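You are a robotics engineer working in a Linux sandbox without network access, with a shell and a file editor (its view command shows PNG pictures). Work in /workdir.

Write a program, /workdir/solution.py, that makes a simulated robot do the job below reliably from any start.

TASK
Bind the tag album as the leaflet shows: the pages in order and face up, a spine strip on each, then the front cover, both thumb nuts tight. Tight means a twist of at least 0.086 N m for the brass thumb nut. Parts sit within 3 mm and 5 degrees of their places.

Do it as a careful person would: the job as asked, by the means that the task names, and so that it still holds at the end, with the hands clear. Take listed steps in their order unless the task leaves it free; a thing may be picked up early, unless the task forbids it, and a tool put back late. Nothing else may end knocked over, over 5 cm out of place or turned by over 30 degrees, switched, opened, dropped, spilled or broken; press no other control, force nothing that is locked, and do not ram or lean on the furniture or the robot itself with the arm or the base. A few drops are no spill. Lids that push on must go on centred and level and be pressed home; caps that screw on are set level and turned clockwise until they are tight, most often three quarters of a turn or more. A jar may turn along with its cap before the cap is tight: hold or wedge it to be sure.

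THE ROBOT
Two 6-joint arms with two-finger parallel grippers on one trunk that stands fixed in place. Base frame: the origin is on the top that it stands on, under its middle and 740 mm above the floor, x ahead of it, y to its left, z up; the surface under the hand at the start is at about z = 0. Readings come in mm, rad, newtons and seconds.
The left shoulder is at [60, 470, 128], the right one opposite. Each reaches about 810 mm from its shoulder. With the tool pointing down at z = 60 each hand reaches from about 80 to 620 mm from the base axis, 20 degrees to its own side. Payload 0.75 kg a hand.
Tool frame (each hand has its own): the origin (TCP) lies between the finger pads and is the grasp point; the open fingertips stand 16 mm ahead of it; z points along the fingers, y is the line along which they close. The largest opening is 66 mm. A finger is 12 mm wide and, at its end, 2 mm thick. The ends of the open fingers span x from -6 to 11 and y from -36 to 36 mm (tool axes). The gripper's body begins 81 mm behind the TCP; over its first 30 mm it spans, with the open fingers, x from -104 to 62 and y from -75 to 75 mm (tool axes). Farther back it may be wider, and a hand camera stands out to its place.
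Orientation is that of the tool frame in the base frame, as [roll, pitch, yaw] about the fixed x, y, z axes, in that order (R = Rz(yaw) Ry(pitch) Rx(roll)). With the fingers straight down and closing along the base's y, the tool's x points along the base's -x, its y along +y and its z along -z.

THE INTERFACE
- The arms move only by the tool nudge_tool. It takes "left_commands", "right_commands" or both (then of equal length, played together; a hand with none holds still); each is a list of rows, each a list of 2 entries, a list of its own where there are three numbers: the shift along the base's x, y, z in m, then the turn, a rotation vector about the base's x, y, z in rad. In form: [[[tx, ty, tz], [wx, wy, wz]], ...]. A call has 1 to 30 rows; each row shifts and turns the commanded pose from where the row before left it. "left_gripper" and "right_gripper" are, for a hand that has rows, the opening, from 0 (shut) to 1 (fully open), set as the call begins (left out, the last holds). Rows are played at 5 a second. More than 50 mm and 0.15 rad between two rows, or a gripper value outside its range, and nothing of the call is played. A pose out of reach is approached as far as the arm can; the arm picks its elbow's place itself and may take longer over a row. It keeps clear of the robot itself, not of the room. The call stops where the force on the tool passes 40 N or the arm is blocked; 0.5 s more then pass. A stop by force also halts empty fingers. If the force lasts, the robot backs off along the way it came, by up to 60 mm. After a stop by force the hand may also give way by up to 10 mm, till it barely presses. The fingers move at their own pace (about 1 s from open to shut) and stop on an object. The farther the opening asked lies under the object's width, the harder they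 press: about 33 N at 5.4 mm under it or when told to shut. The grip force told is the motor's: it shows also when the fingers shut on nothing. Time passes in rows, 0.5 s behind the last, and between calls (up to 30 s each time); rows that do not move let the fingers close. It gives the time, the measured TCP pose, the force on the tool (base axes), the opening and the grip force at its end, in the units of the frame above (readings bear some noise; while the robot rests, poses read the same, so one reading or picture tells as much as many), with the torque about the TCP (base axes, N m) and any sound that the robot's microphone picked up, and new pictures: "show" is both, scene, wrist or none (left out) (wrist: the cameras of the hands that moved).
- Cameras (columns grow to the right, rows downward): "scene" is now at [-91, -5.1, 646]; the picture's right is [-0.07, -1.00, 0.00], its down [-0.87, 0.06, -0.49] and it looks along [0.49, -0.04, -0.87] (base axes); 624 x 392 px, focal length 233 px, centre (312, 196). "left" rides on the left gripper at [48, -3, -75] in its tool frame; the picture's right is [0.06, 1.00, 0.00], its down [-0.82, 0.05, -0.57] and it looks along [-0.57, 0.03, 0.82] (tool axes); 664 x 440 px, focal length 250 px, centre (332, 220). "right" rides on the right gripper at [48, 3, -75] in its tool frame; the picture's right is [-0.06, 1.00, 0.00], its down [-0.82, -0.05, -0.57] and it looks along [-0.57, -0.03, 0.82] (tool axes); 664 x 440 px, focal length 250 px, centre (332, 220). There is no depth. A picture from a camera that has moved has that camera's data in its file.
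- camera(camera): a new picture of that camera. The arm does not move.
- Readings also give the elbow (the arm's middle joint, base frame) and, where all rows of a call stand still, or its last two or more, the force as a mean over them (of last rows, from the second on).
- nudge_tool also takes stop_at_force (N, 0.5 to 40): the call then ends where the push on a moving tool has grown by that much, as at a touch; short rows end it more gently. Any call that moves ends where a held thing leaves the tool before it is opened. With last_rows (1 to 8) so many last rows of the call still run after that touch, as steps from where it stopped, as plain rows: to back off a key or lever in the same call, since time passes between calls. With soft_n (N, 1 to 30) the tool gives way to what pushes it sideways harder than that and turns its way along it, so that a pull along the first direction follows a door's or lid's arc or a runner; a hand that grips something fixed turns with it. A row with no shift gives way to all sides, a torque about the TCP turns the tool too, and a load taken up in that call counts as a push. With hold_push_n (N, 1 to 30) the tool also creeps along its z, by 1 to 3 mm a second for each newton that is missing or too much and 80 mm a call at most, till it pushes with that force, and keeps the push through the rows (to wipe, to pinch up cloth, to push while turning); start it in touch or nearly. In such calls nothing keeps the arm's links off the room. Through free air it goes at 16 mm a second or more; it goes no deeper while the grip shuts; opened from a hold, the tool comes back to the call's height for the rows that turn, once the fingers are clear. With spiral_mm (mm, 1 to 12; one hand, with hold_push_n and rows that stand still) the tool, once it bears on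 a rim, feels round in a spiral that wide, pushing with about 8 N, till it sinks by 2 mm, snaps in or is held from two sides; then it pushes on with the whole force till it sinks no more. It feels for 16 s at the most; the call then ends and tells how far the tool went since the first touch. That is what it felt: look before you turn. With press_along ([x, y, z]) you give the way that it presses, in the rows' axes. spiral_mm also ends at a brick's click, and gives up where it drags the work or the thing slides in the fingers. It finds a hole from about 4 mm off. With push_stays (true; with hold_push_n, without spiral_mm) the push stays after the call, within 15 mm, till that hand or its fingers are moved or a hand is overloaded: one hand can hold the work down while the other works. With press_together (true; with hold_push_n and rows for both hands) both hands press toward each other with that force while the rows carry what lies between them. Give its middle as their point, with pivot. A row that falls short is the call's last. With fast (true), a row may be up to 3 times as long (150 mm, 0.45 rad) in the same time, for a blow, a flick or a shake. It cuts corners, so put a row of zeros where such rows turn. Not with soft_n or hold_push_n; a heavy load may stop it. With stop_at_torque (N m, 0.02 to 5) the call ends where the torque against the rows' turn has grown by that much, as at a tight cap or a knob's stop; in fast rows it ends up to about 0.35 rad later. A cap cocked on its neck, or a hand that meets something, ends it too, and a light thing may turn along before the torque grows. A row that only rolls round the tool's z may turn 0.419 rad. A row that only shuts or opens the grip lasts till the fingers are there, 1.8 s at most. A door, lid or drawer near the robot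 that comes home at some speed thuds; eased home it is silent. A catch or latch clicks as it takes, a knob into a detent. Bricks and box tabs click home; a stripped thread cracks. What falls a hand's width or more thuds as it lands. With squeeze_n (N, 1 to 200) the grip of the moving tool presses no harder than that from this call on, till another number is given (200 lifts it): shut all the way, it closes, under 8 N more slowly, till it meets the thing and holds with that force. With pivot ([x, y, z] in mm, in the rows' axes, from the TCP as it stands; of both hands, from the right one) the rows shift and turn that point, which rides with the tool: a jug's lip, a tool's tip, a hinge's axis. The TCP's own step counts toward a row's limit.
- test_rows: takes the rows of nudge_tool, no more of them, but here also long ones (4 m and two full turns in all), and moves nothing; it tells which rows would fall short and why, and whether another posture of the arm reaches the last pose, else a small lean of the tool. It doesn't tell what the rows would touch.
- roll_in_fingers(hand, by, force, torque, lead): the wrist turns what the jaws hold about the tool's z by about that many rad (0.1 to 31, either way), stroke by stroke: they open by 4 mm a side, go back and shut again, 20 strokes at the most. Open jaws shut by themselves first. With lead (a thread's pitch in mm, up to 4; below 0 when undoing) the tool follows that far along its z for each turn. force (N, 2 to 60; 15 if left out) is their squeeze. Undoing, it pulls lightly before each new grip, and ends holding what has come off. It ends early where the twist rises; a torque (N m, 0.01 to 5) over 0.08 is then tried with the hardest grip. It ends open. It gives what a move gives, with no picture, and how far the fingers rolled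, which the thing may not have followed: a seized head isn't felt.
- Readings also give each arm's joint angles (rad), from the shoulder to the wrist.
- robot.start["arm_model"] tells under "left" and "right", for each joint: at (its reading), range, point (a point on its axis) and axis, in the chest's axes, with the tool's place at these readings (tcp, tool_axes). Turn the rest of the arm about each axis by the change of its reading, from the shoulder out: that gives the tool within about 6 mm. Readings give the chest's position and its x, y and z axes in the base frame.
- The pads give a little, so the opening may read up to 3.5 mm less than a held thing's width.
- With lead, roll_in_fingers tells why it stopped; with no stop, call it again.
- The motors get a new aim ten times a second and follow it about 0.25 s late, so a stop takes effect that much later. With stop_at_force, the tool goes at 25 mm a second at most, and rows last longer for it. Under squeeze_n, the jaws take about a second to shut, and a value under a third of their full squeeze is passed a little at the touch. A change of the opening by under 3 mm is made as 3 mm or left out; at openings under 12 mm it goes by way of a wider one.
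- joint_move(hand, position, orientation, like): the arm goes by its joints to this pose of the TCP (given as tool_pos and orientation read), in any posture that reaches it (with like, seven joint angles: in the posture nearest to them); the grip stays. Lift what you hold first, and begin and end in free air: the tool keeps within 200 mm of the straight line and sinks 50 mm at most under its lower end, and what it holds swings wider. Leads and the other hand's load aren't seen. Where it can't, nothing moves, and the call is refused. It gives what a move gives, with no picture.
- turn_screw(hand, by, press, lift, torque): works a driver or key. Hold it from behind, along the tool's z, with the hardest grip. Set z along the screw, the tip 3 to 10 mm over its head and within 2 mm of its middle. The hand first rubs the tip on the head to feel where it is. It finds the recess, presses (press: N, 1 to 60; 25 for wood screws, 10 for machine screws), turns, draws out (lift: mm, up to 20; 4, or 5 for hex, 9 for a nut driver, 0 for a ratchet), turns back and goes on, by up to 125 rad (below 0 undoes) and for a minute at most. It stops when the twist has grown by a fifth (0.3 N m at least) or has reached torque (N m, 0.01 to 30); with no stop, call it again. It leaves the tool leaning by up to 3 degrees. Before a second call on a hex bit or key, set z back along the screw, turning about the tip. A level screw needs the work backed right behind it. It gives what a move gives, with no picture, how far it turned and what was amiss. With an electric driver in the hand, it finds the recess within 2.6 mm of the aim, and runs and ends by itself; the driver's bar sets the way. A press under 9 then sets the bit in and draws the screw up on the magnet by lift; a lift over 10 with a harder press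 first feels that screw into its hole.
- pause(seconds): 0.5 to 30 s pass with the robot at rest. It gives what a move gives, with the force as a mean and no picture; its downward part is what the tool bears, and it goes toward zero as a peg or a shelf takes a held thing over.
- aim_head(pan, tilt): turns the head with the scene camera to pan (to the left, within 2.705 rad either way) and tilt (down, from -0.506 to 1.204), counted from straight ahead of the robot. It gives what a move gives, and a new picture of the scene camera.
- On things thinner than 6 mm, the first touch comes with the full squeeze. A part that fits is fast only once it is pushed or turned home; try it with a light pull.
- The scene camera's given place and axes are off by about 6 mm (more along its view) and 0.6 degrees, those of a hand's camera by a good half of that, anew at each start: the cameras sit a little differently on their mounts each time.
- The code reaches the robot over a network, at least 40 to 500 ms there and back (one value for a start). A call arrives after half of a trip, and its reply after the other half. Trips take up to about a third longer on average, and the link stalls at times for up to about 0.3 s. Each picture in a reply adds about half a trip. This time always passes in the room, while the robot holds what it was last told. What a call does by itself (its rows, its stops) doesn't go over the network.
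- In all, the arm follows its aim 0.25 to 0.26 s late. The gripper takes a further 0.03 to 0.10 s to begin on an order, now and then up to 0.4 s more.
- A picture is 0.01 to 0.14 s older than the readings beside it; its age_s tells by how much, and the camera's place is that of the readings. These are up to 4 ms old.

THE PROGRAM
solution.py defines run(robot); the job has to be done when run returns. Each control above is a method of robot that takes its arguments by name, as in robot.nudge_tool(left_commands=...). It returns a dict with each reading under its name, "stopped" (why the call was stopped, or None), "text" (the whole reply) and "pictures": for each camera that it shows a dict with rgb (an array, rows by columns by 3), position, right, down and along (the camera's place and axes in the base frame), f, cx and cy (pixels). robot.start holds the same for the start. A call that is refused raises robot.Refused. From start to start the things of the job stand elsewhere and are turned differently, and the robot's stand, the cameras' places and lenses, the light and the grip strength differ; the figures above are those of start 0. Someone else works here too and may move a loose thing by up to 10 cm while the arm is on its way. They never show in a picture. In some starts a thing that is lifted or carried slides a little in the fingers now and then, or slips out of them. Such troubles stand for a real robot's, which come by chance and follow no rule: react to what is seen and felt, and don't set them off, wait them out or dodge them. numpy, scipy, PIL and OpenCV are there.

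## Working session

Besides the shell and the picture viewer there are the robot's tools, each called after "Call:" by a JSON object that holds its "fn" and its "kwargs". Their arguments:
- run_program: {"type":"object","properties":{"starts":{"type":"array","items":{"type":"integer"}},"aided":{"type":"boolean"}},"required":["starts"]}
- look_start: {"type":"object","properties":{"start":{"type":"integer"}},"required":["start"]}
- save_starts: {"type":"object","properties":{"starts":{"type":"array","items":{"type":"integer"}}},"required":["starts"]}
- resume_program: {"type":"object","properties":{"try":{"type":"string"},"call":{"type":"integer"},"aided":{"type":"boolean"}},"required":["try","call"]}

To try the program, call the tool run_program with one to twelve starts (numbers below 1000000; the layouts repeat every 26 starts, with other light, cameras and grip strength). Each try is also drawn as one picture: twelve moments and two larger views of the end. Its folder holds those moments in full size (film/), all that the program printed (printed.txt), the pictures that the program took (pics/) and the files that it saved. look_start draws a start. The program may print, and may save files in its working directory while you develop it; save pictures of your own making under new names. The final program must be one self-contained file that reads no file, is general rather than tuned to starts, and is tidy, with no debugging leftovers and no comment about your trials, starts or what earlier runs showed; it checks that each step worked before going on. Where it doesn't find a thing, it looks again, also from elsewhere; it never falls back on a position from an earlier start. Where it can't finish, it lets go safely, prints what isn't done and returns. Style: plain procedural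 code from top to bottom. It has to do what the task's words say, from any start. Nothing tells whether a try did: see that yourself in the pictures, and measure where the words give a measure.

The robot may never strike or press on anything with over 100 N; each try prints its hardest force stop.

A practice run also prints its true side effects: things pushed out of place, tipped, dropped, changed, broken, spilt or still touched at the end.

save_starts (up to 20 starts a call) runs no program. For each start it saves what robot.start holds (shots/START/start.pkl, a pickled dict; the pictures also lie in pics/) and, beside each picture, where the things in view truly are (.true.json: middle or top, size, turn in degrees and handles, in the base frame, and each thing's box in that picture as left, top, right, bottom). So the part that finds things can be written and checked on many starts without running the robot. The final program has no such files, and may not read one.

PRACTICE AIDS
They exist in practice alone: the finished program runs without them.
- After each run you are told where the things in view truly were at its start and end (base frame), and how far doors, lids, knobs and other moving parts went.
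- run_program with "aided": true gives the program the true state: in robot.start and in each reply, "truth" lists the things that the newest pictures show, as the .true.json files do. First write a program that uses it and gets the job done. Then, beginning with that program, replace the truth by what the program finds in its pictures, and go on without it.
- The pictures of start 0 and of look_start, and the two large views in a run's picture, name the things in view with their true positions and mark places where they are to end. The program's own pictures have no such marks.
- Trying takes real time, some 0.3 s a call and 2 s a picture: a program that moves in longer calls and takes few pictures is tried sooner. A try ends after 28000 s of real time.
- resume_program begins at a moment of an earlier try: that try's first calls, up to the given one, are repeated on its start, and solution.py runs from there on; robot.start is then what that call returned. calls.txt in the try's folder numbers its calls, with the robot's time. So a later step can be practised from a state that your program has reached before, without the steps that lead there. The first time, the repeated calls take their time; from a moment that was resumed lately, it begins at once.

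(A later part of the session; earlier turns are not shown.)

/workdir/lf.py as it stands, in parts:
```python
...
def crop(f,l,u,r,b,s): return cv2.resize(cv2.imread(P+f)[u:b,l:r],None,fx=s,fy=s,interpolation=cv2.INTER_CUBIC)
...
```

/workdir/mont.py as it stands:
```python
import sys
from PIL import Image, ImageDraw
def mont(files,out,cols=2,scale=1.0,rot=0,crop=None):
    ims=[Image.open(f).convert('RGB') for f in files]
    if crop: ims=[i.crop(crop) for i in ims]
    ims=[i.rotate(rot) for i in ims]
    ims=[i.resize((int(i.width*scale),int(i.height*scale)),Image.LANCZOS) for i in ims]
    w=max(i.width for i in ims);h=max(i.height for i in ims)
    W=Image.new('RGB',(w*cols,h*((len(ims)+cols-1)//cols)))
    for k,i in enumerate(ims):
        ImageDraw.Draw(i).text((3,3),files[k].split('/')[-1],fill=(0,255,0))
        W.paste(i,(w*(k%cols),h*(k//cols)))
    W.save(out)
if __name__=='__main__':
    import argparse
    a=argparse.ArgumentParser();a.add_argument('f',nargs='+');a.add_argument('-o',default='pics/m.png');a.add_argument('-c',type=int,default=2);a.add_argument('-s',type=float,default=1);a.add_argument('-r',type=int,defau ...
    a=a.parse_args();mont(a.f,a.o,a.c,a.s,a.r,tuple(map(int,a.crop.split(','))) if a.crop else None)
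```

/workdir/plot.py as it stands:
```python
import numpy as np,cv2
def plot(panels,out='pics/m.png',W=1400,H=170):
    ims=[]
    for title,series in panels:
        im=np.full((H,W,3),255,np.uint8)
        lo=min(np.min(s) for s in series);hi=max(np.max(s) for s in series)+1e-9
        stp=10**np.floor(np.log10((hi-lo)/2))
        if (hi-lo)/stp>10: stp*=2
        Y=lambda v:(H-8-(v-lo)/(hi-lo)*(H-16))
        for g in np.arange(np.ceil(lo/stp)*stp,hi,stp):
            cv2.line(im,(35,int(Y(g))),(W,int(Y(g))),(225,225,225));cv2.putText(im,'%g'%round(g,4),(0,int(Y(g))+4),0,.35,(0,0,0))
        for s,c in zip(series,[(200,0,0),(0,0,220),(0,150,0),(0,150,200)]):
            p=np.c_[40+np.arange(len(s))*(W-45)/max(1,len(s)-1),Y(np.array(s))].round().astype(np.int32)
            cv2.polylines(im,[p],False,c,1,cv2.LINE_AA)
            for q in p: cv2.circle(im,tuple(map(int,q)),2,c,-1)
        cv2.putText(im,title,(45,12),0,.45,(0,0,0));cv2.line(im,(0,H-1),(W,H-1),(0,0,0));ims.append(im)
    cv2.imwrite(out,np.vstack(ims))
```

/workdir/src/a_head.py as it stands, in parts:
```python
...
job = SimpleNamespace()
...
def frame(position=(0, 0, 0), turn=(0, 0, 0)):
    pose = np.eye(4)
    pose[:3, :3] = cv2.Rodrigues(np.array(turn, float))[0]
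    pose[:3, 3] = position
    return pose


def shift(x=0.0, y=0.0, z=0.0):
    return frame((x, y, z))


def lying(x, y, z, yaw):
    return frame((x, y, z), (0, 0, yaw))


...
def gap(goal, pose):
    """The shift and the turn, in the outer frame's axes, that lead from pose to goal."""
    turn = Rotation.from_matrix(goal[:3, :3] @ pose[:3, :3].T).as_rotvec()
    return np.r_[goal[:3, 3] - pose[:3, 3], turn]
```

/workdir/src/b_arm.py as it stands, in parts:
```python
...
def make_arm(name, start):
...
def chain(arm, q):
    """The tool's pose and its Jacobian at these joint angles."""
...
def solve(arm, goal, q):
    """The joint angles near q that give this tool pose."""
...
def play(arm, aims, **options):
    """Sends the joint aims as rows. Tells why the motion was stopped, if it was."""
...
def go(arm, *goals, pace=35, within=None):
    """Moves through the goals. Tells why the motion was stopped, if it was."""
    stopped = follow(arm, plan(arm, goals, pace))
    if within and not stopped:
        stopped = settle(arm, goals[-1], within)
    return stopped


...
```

View /workdir/pics/m.png

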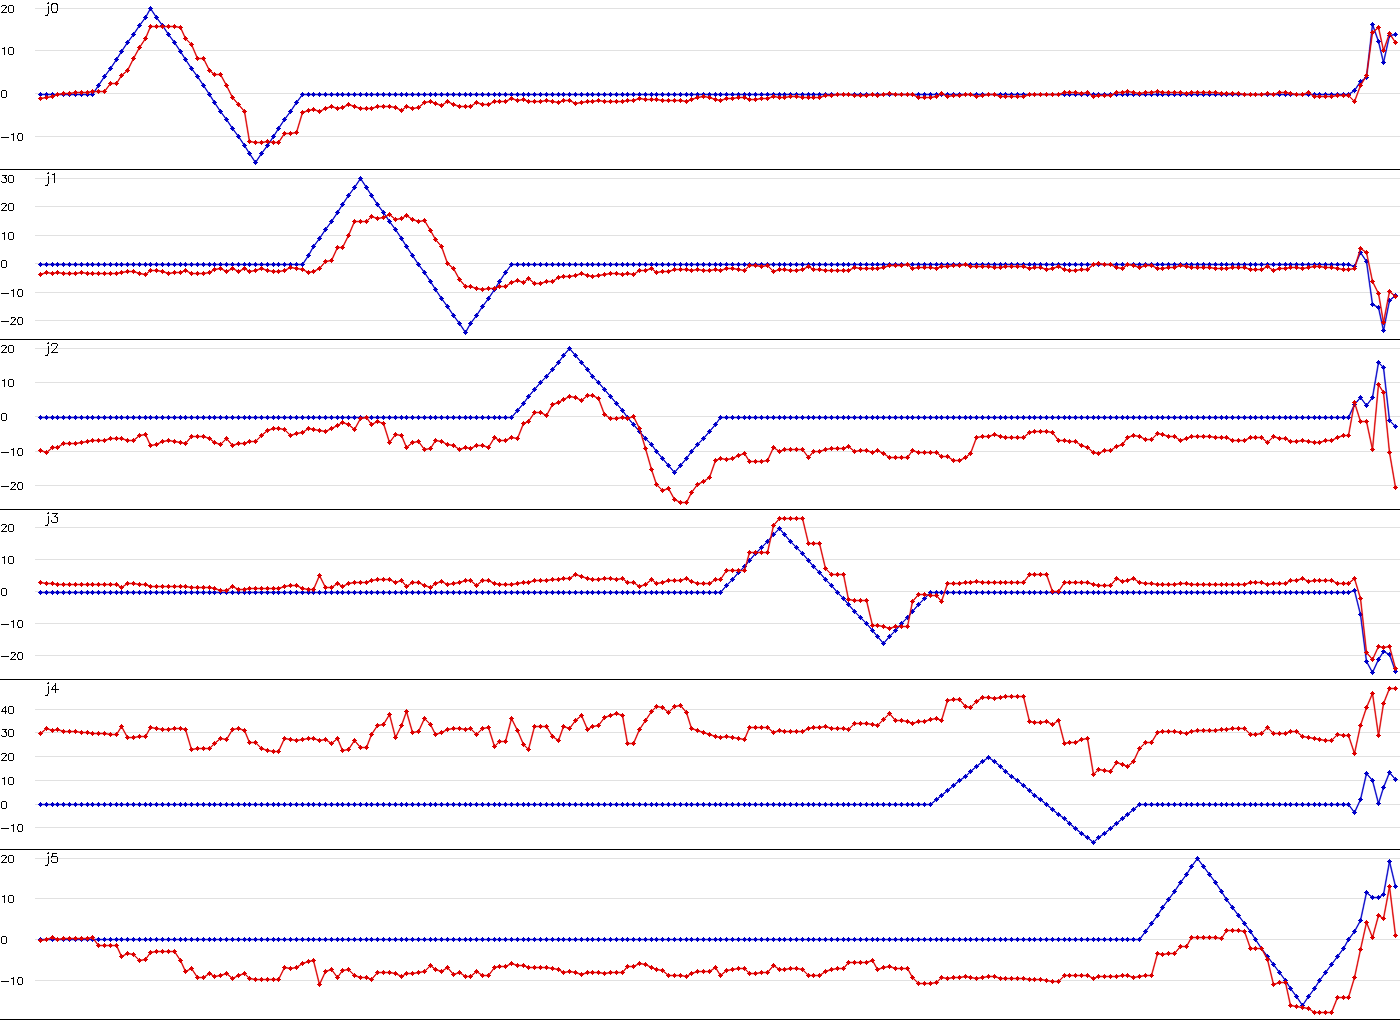

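```bash
cd /workdir && cat > an7.py <<'EOF'
import pickle,numpy as np,sys
from plot import plot
L=pickle.load(open(sys.argv[1],'rb'))
A=np.array([l[2] for l in L]);Q=np.array([l[3] for l in L]);t=np.array([l[1] for l in L]);R=np.array([l[4] for l in L])[:,[0,1,3,4,5,6]]
plot([('j%d'%j,[(A[:,j]-A[0,j])*1e3,(Q[:,j]-A[0,j])*1e3,(R[:,j]-A[0,j])*1e3]) for j in range(6)])
print((Q-R).mean(0)*1e3,(Q-R).std(0)*1e3)
EOF
python3 an7.py runs/009_start3/log.pkl
```

```text
[ 0.13930906 -0.15709398 -0.22212766  0.3823019   0.17580829  0.0325289 ] [0.68001916 0.79954711 1.04692585 0.72057546 1.04947439 0.99267522]
```

View /workdir/pics/m.png

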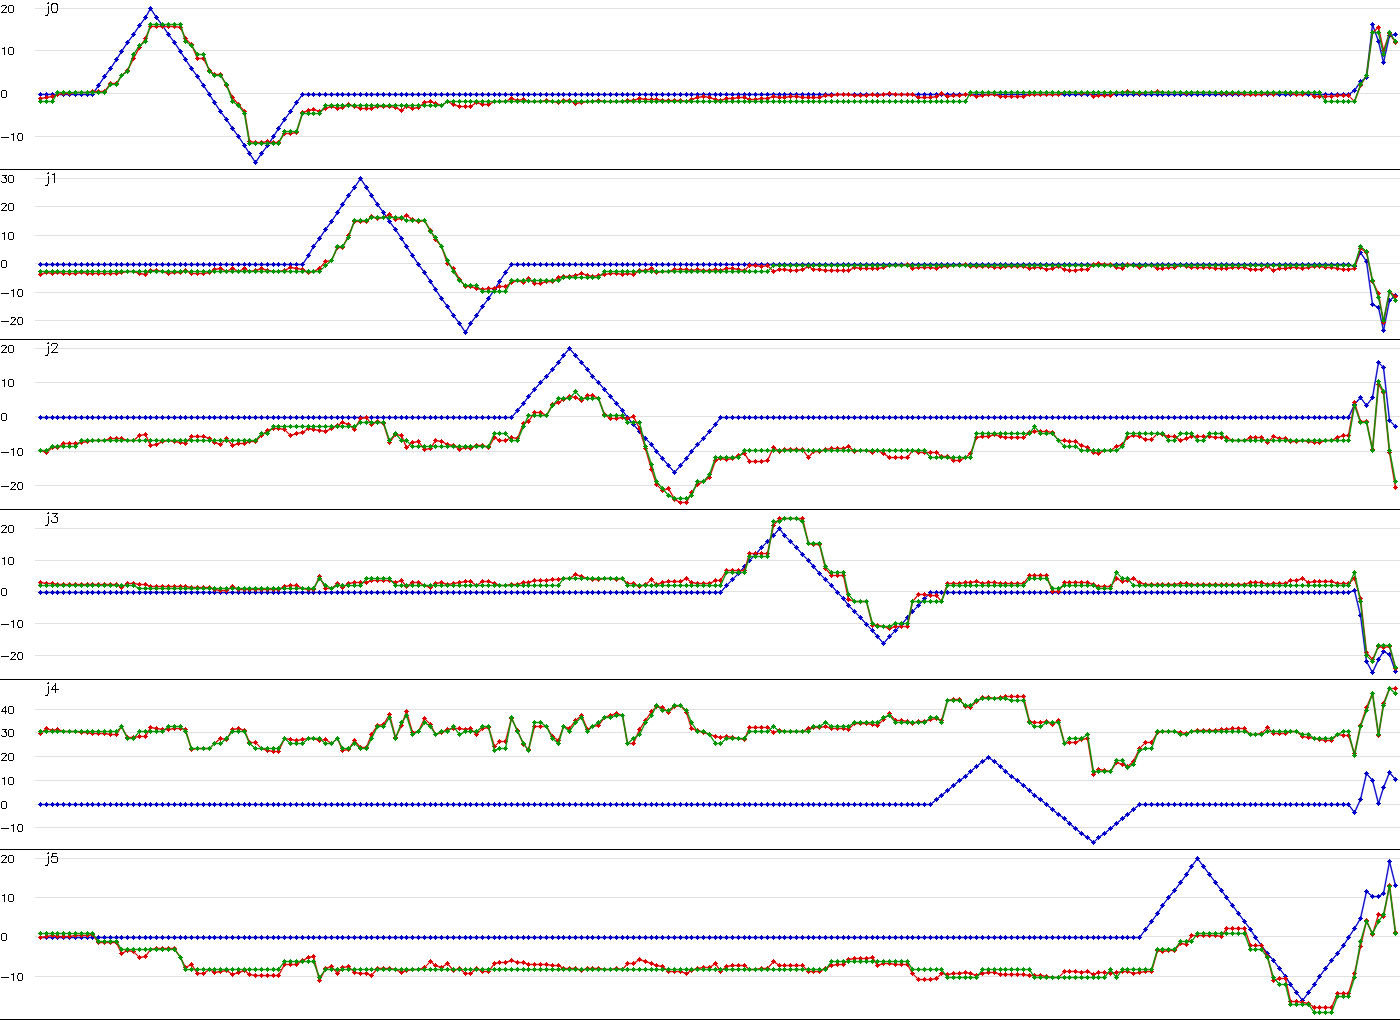

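```bash
cd /workdir && cat > src/t_id.py <<'EOF'


def run(robot):
    import pickle
    job.robot=robot
    job.arms=[make_arm(n,robot.start) for n in('left','right')]
    arm=job.arms[0]
    down=lambda x,y,z,a=0:lying(x,y,z,-np.pi/2*arm.side+a)@frame(turn=(0,np.pi,0))
    go(arm,down(170,0,90))
    L=[]
    def rec(tag): L.append((tag,job.reply['time_s'],arm.aim.copy(),arm.q.copy(),np.array(job.reply['left_joint angles']),gap(chain(arm,arm.q)[0],chain(arm,arm.aim)[0])))
    def rows(dzs,tag,**o):
        P=chain(arm,arm.aim)[0];seq=[]
        for z in np.cumsum(dzs): seq.append(solve(arm,shift(0,0,z)@P,arm.aim))
        play(arm,seq,**o);rec(tag)
    for i in range(10): rows([.02*(-1)**i],'tiny')
    for tag,pat,o in (('one',[1],{}),('five',[.2]*5,{}),('pad',[1,0,0,0],{}),('force',[1],dict(stop_at_force=30)),('fast',[1],dict(fast=True)),('slow',[.1]*20,{})):
        for sg in [-1]*14+[1]*14: rows(np.array(pat)*sg,tag,**o)
    for tag,pat in (('8x1',[1]*8),('1x8',[8]),('8ease',[2,2,1.5,1,.6,.4,.25,.15,.1])):
        for sg in [-1,-1,-1,-1,1,1,1,1]*2: rows(np.array(pat)*sg,tag)
    pickle.dump(L,open('log.pkl','wb'))
EOF
cat src/a_head.py src/b_arm.py src/t_id.py > solution.py
```

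```text
(no output)
```

Call:
{"fn": "run_program", "kwargs": {"starts": [3]}}

```text
start 3: the program ran to its end; ended at 371 s after 227 calls; force stops 0; side effects: none; picture: runs/010_start3/film.png
truly, at the start (base frame, mm): album back with two posts middle [347.0, -69.0, 23.0], turned 34.0 degrees; black spine strip middle [281.0, -448.0, 16.0], turned -90.0 degrees; teal tag page middle [388.0, 90.0, 17.0], turned -90.0 degrees; black spine strip middle [323.0, -448.0, 16.0], turned -90.0 degrees; cream tag page middle [302.0, 250.0, 17.0], turned -90.0 degrees; black spine strip middle [365.0, -448.0, 16.0], turned -90.0 degrees; red tag page middle [388.0, 250.0, 17.0], turned -90.0 degrees; black spine strip middle [407.0, -448.0, 16.0], turned -90.0 degrees; blue tag page middle [302.0, 90.0, 17.0], turned -90.0 degrees; album front cover middle [386.0, -288.0, 16.0], turned -90.0 degrees; brass thumb nut middle [295.0, -256.0, 13.0], turned -90.0 degrees; brass thumb nut middle [296.0, -320.0, 13.0], turned -90.0 degrees; tag page board middle [345.0, 170.0, 7.0], turned -90.0 degrees; tag album leaflet middle [602.0, -108.0, 133.0], turned -99.0 degrees; album parts board middle [344.0, -368.0, 7.0], turned -90.0 degrees
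truly, at the end (base frame, mm): album back with two posts middle [347.0, -69.0, 23.0], turned 34.0 degrees; black spine strip middle [281.0, -448.0, 16.0], turned -90.0 degrees; teal tag page middle [388.0, 90.0, 17.0], turned -90.0 degrees; black spine strip middle [323.0, -448.0, 16.0], turned -90.0 degrees; cream tag page middle [302.0, 250.0, 17.0], turned -90.0 degrees; black spine strip middle [365.0, -448.0, 16.0], turned -90.0 degrees; red tag page middle [388.0, 250.0, 17.0], turned -90.0 degrees; black spine strip middle [407.0, -448.0, 16.0], turned -90.0 degrees; blue tag page middle [302.0, 90.0, 17.0], turned -90.0 degrees; album front cover middle [386.0, -288.0, 16.0], turned -90.0 degrees; brass thumb nut middle [295.0, -256.0, 13.0], turned -90.0 degrees; brass thumb nut middle [296.0, -320.0, 13.0], turned -90.0 degrees; tag page board middle [345.0, 170.0, 7.0], turned -90.0 degrees; album parts board middle [344.0, -368.0, 7.0], turned -90.0 degrees; tag album leaflet middle [602.0, -108.0, 133.0], turned -99.0 degrees
```

```bash
cd /workdir && cat > an7.py <<'EOF'
import pickle,numpy as np,sys
from plot import plot
L=pickle.load(open(sys.argv[1],'rb'))
A=np.array([l[2] for l in L]);Q=np.array([l[3] for l in L]);E=np.array([l[5] for l in L]);tags=[l[0] for l in L]
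k=np.cumsum([0]+[a!=b for a,b in zip(tags,tags[1:])])
plot([('x y (mm)',[E[:,0],E[:,1],k%2]),('z',[E[:,2]]),('rot',[E[:,3]*1e3,E[:,4]*1e3,E[:,5]*1e3])]+[('j%d'%j,[(Q[:,j]-A[:,j])*1e3]) for j in (1,2,4)])
EOF
python3 an7.py $(ls -d runs/* | tail -1)/log.pkl
```

```text
(no output)
```

View /workdir/pics/m.png

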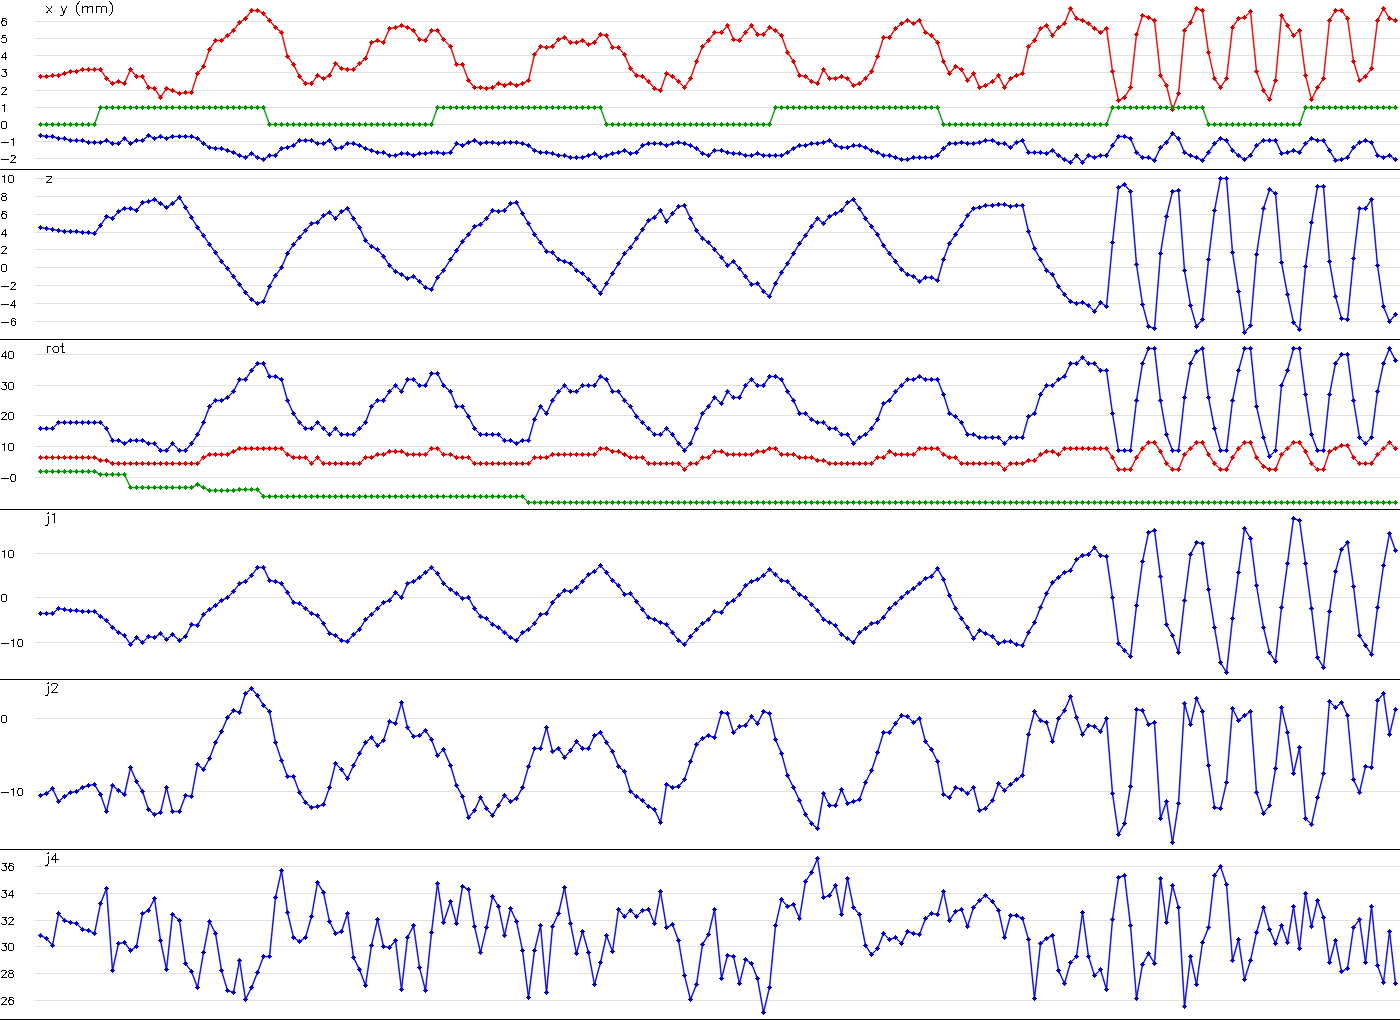

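```bash
cd /workdir && python3 mont.py runs/004_start0/pics/0{04,05,06,08,09,10}_right.png -o pics/m.png -c 2 -s 1
```

```text
(no output)
```

View /workdir/pics/m.png

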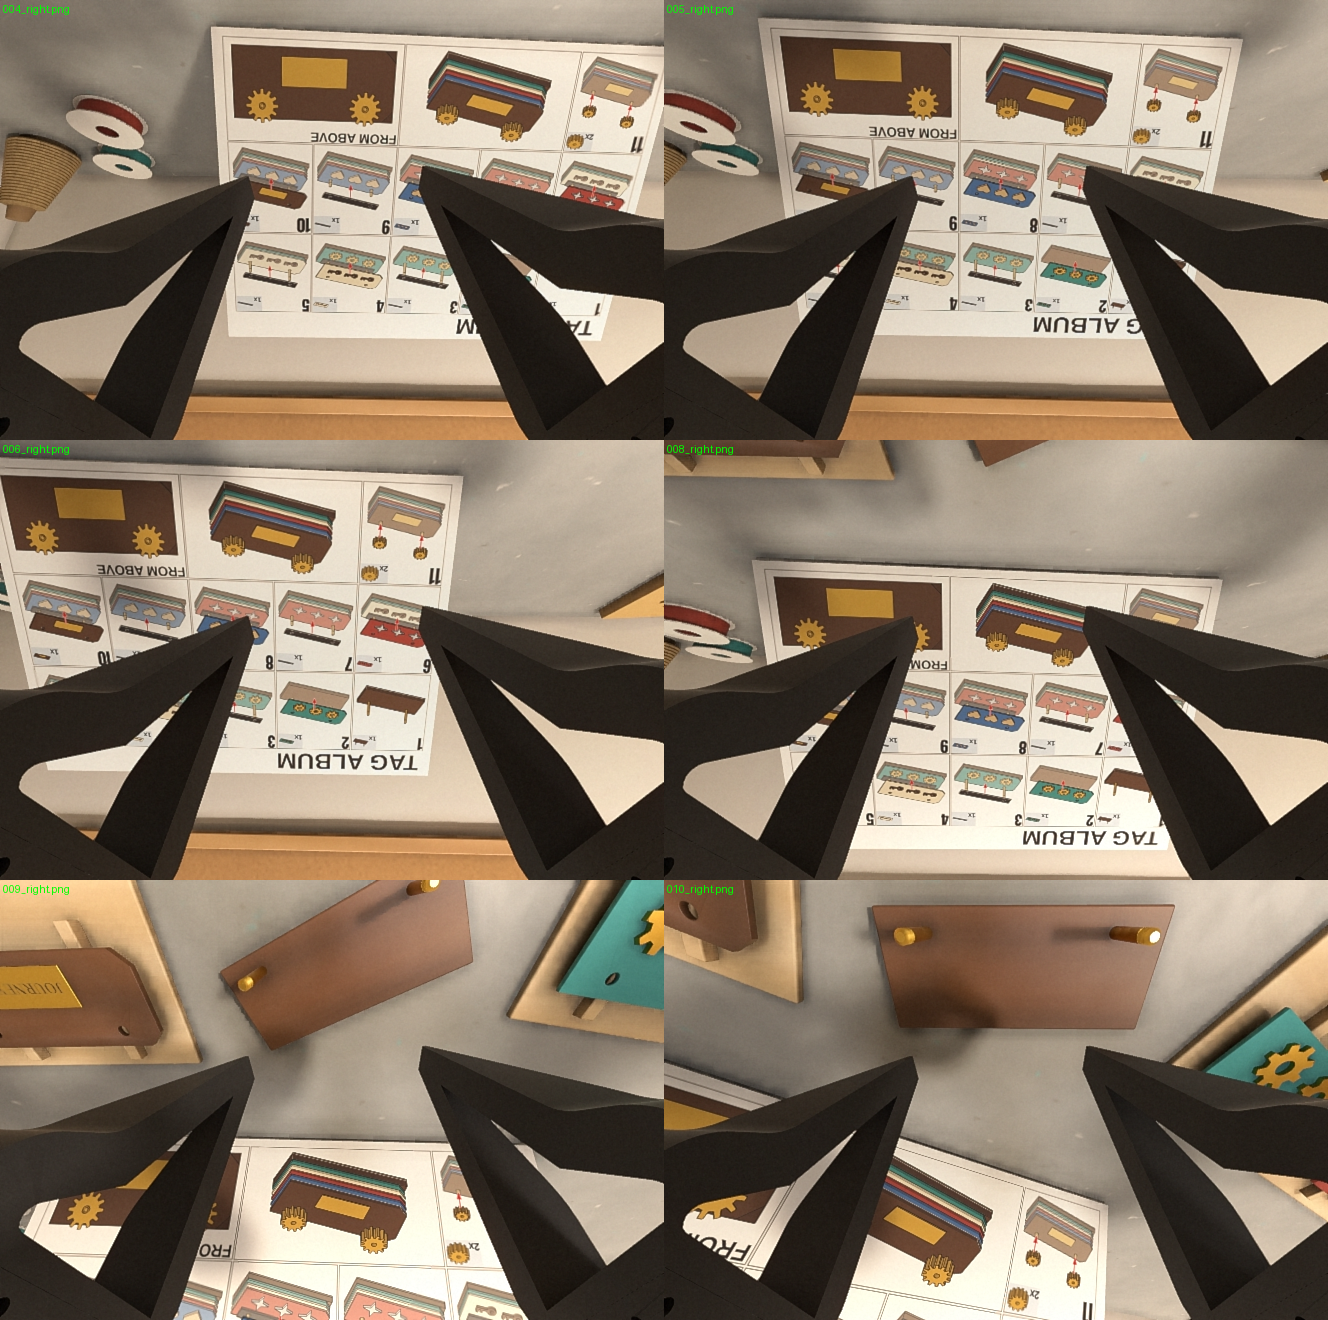

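```bash
cd /workdir && python3 mont.py runs/004_start0/pics/0{12,13,14,16}_right.png -o pics/m.png -c 2 -s 1 && python3 - <<'EOF'
from PIL import Image
a=Image.open('runs/004_start0/pics/010_right.png')
W=Image.new('RGB',(1280,400))
W.paste(a.crop((215,30,295,80)).resize((640,400),Image.BICUBIC),(0,0));W.paste(a.crop((430,30,510,80)).resize((640,400),Image.BICUBIC),(640,0))
b=Image.open('pics/m.png');X=Image.new('RGB',(1328,1280));X.paste(b,(0,0));X.paste(W,(0,880));X.save('pics/m.png')
EOF
```

```text
(no output)
```

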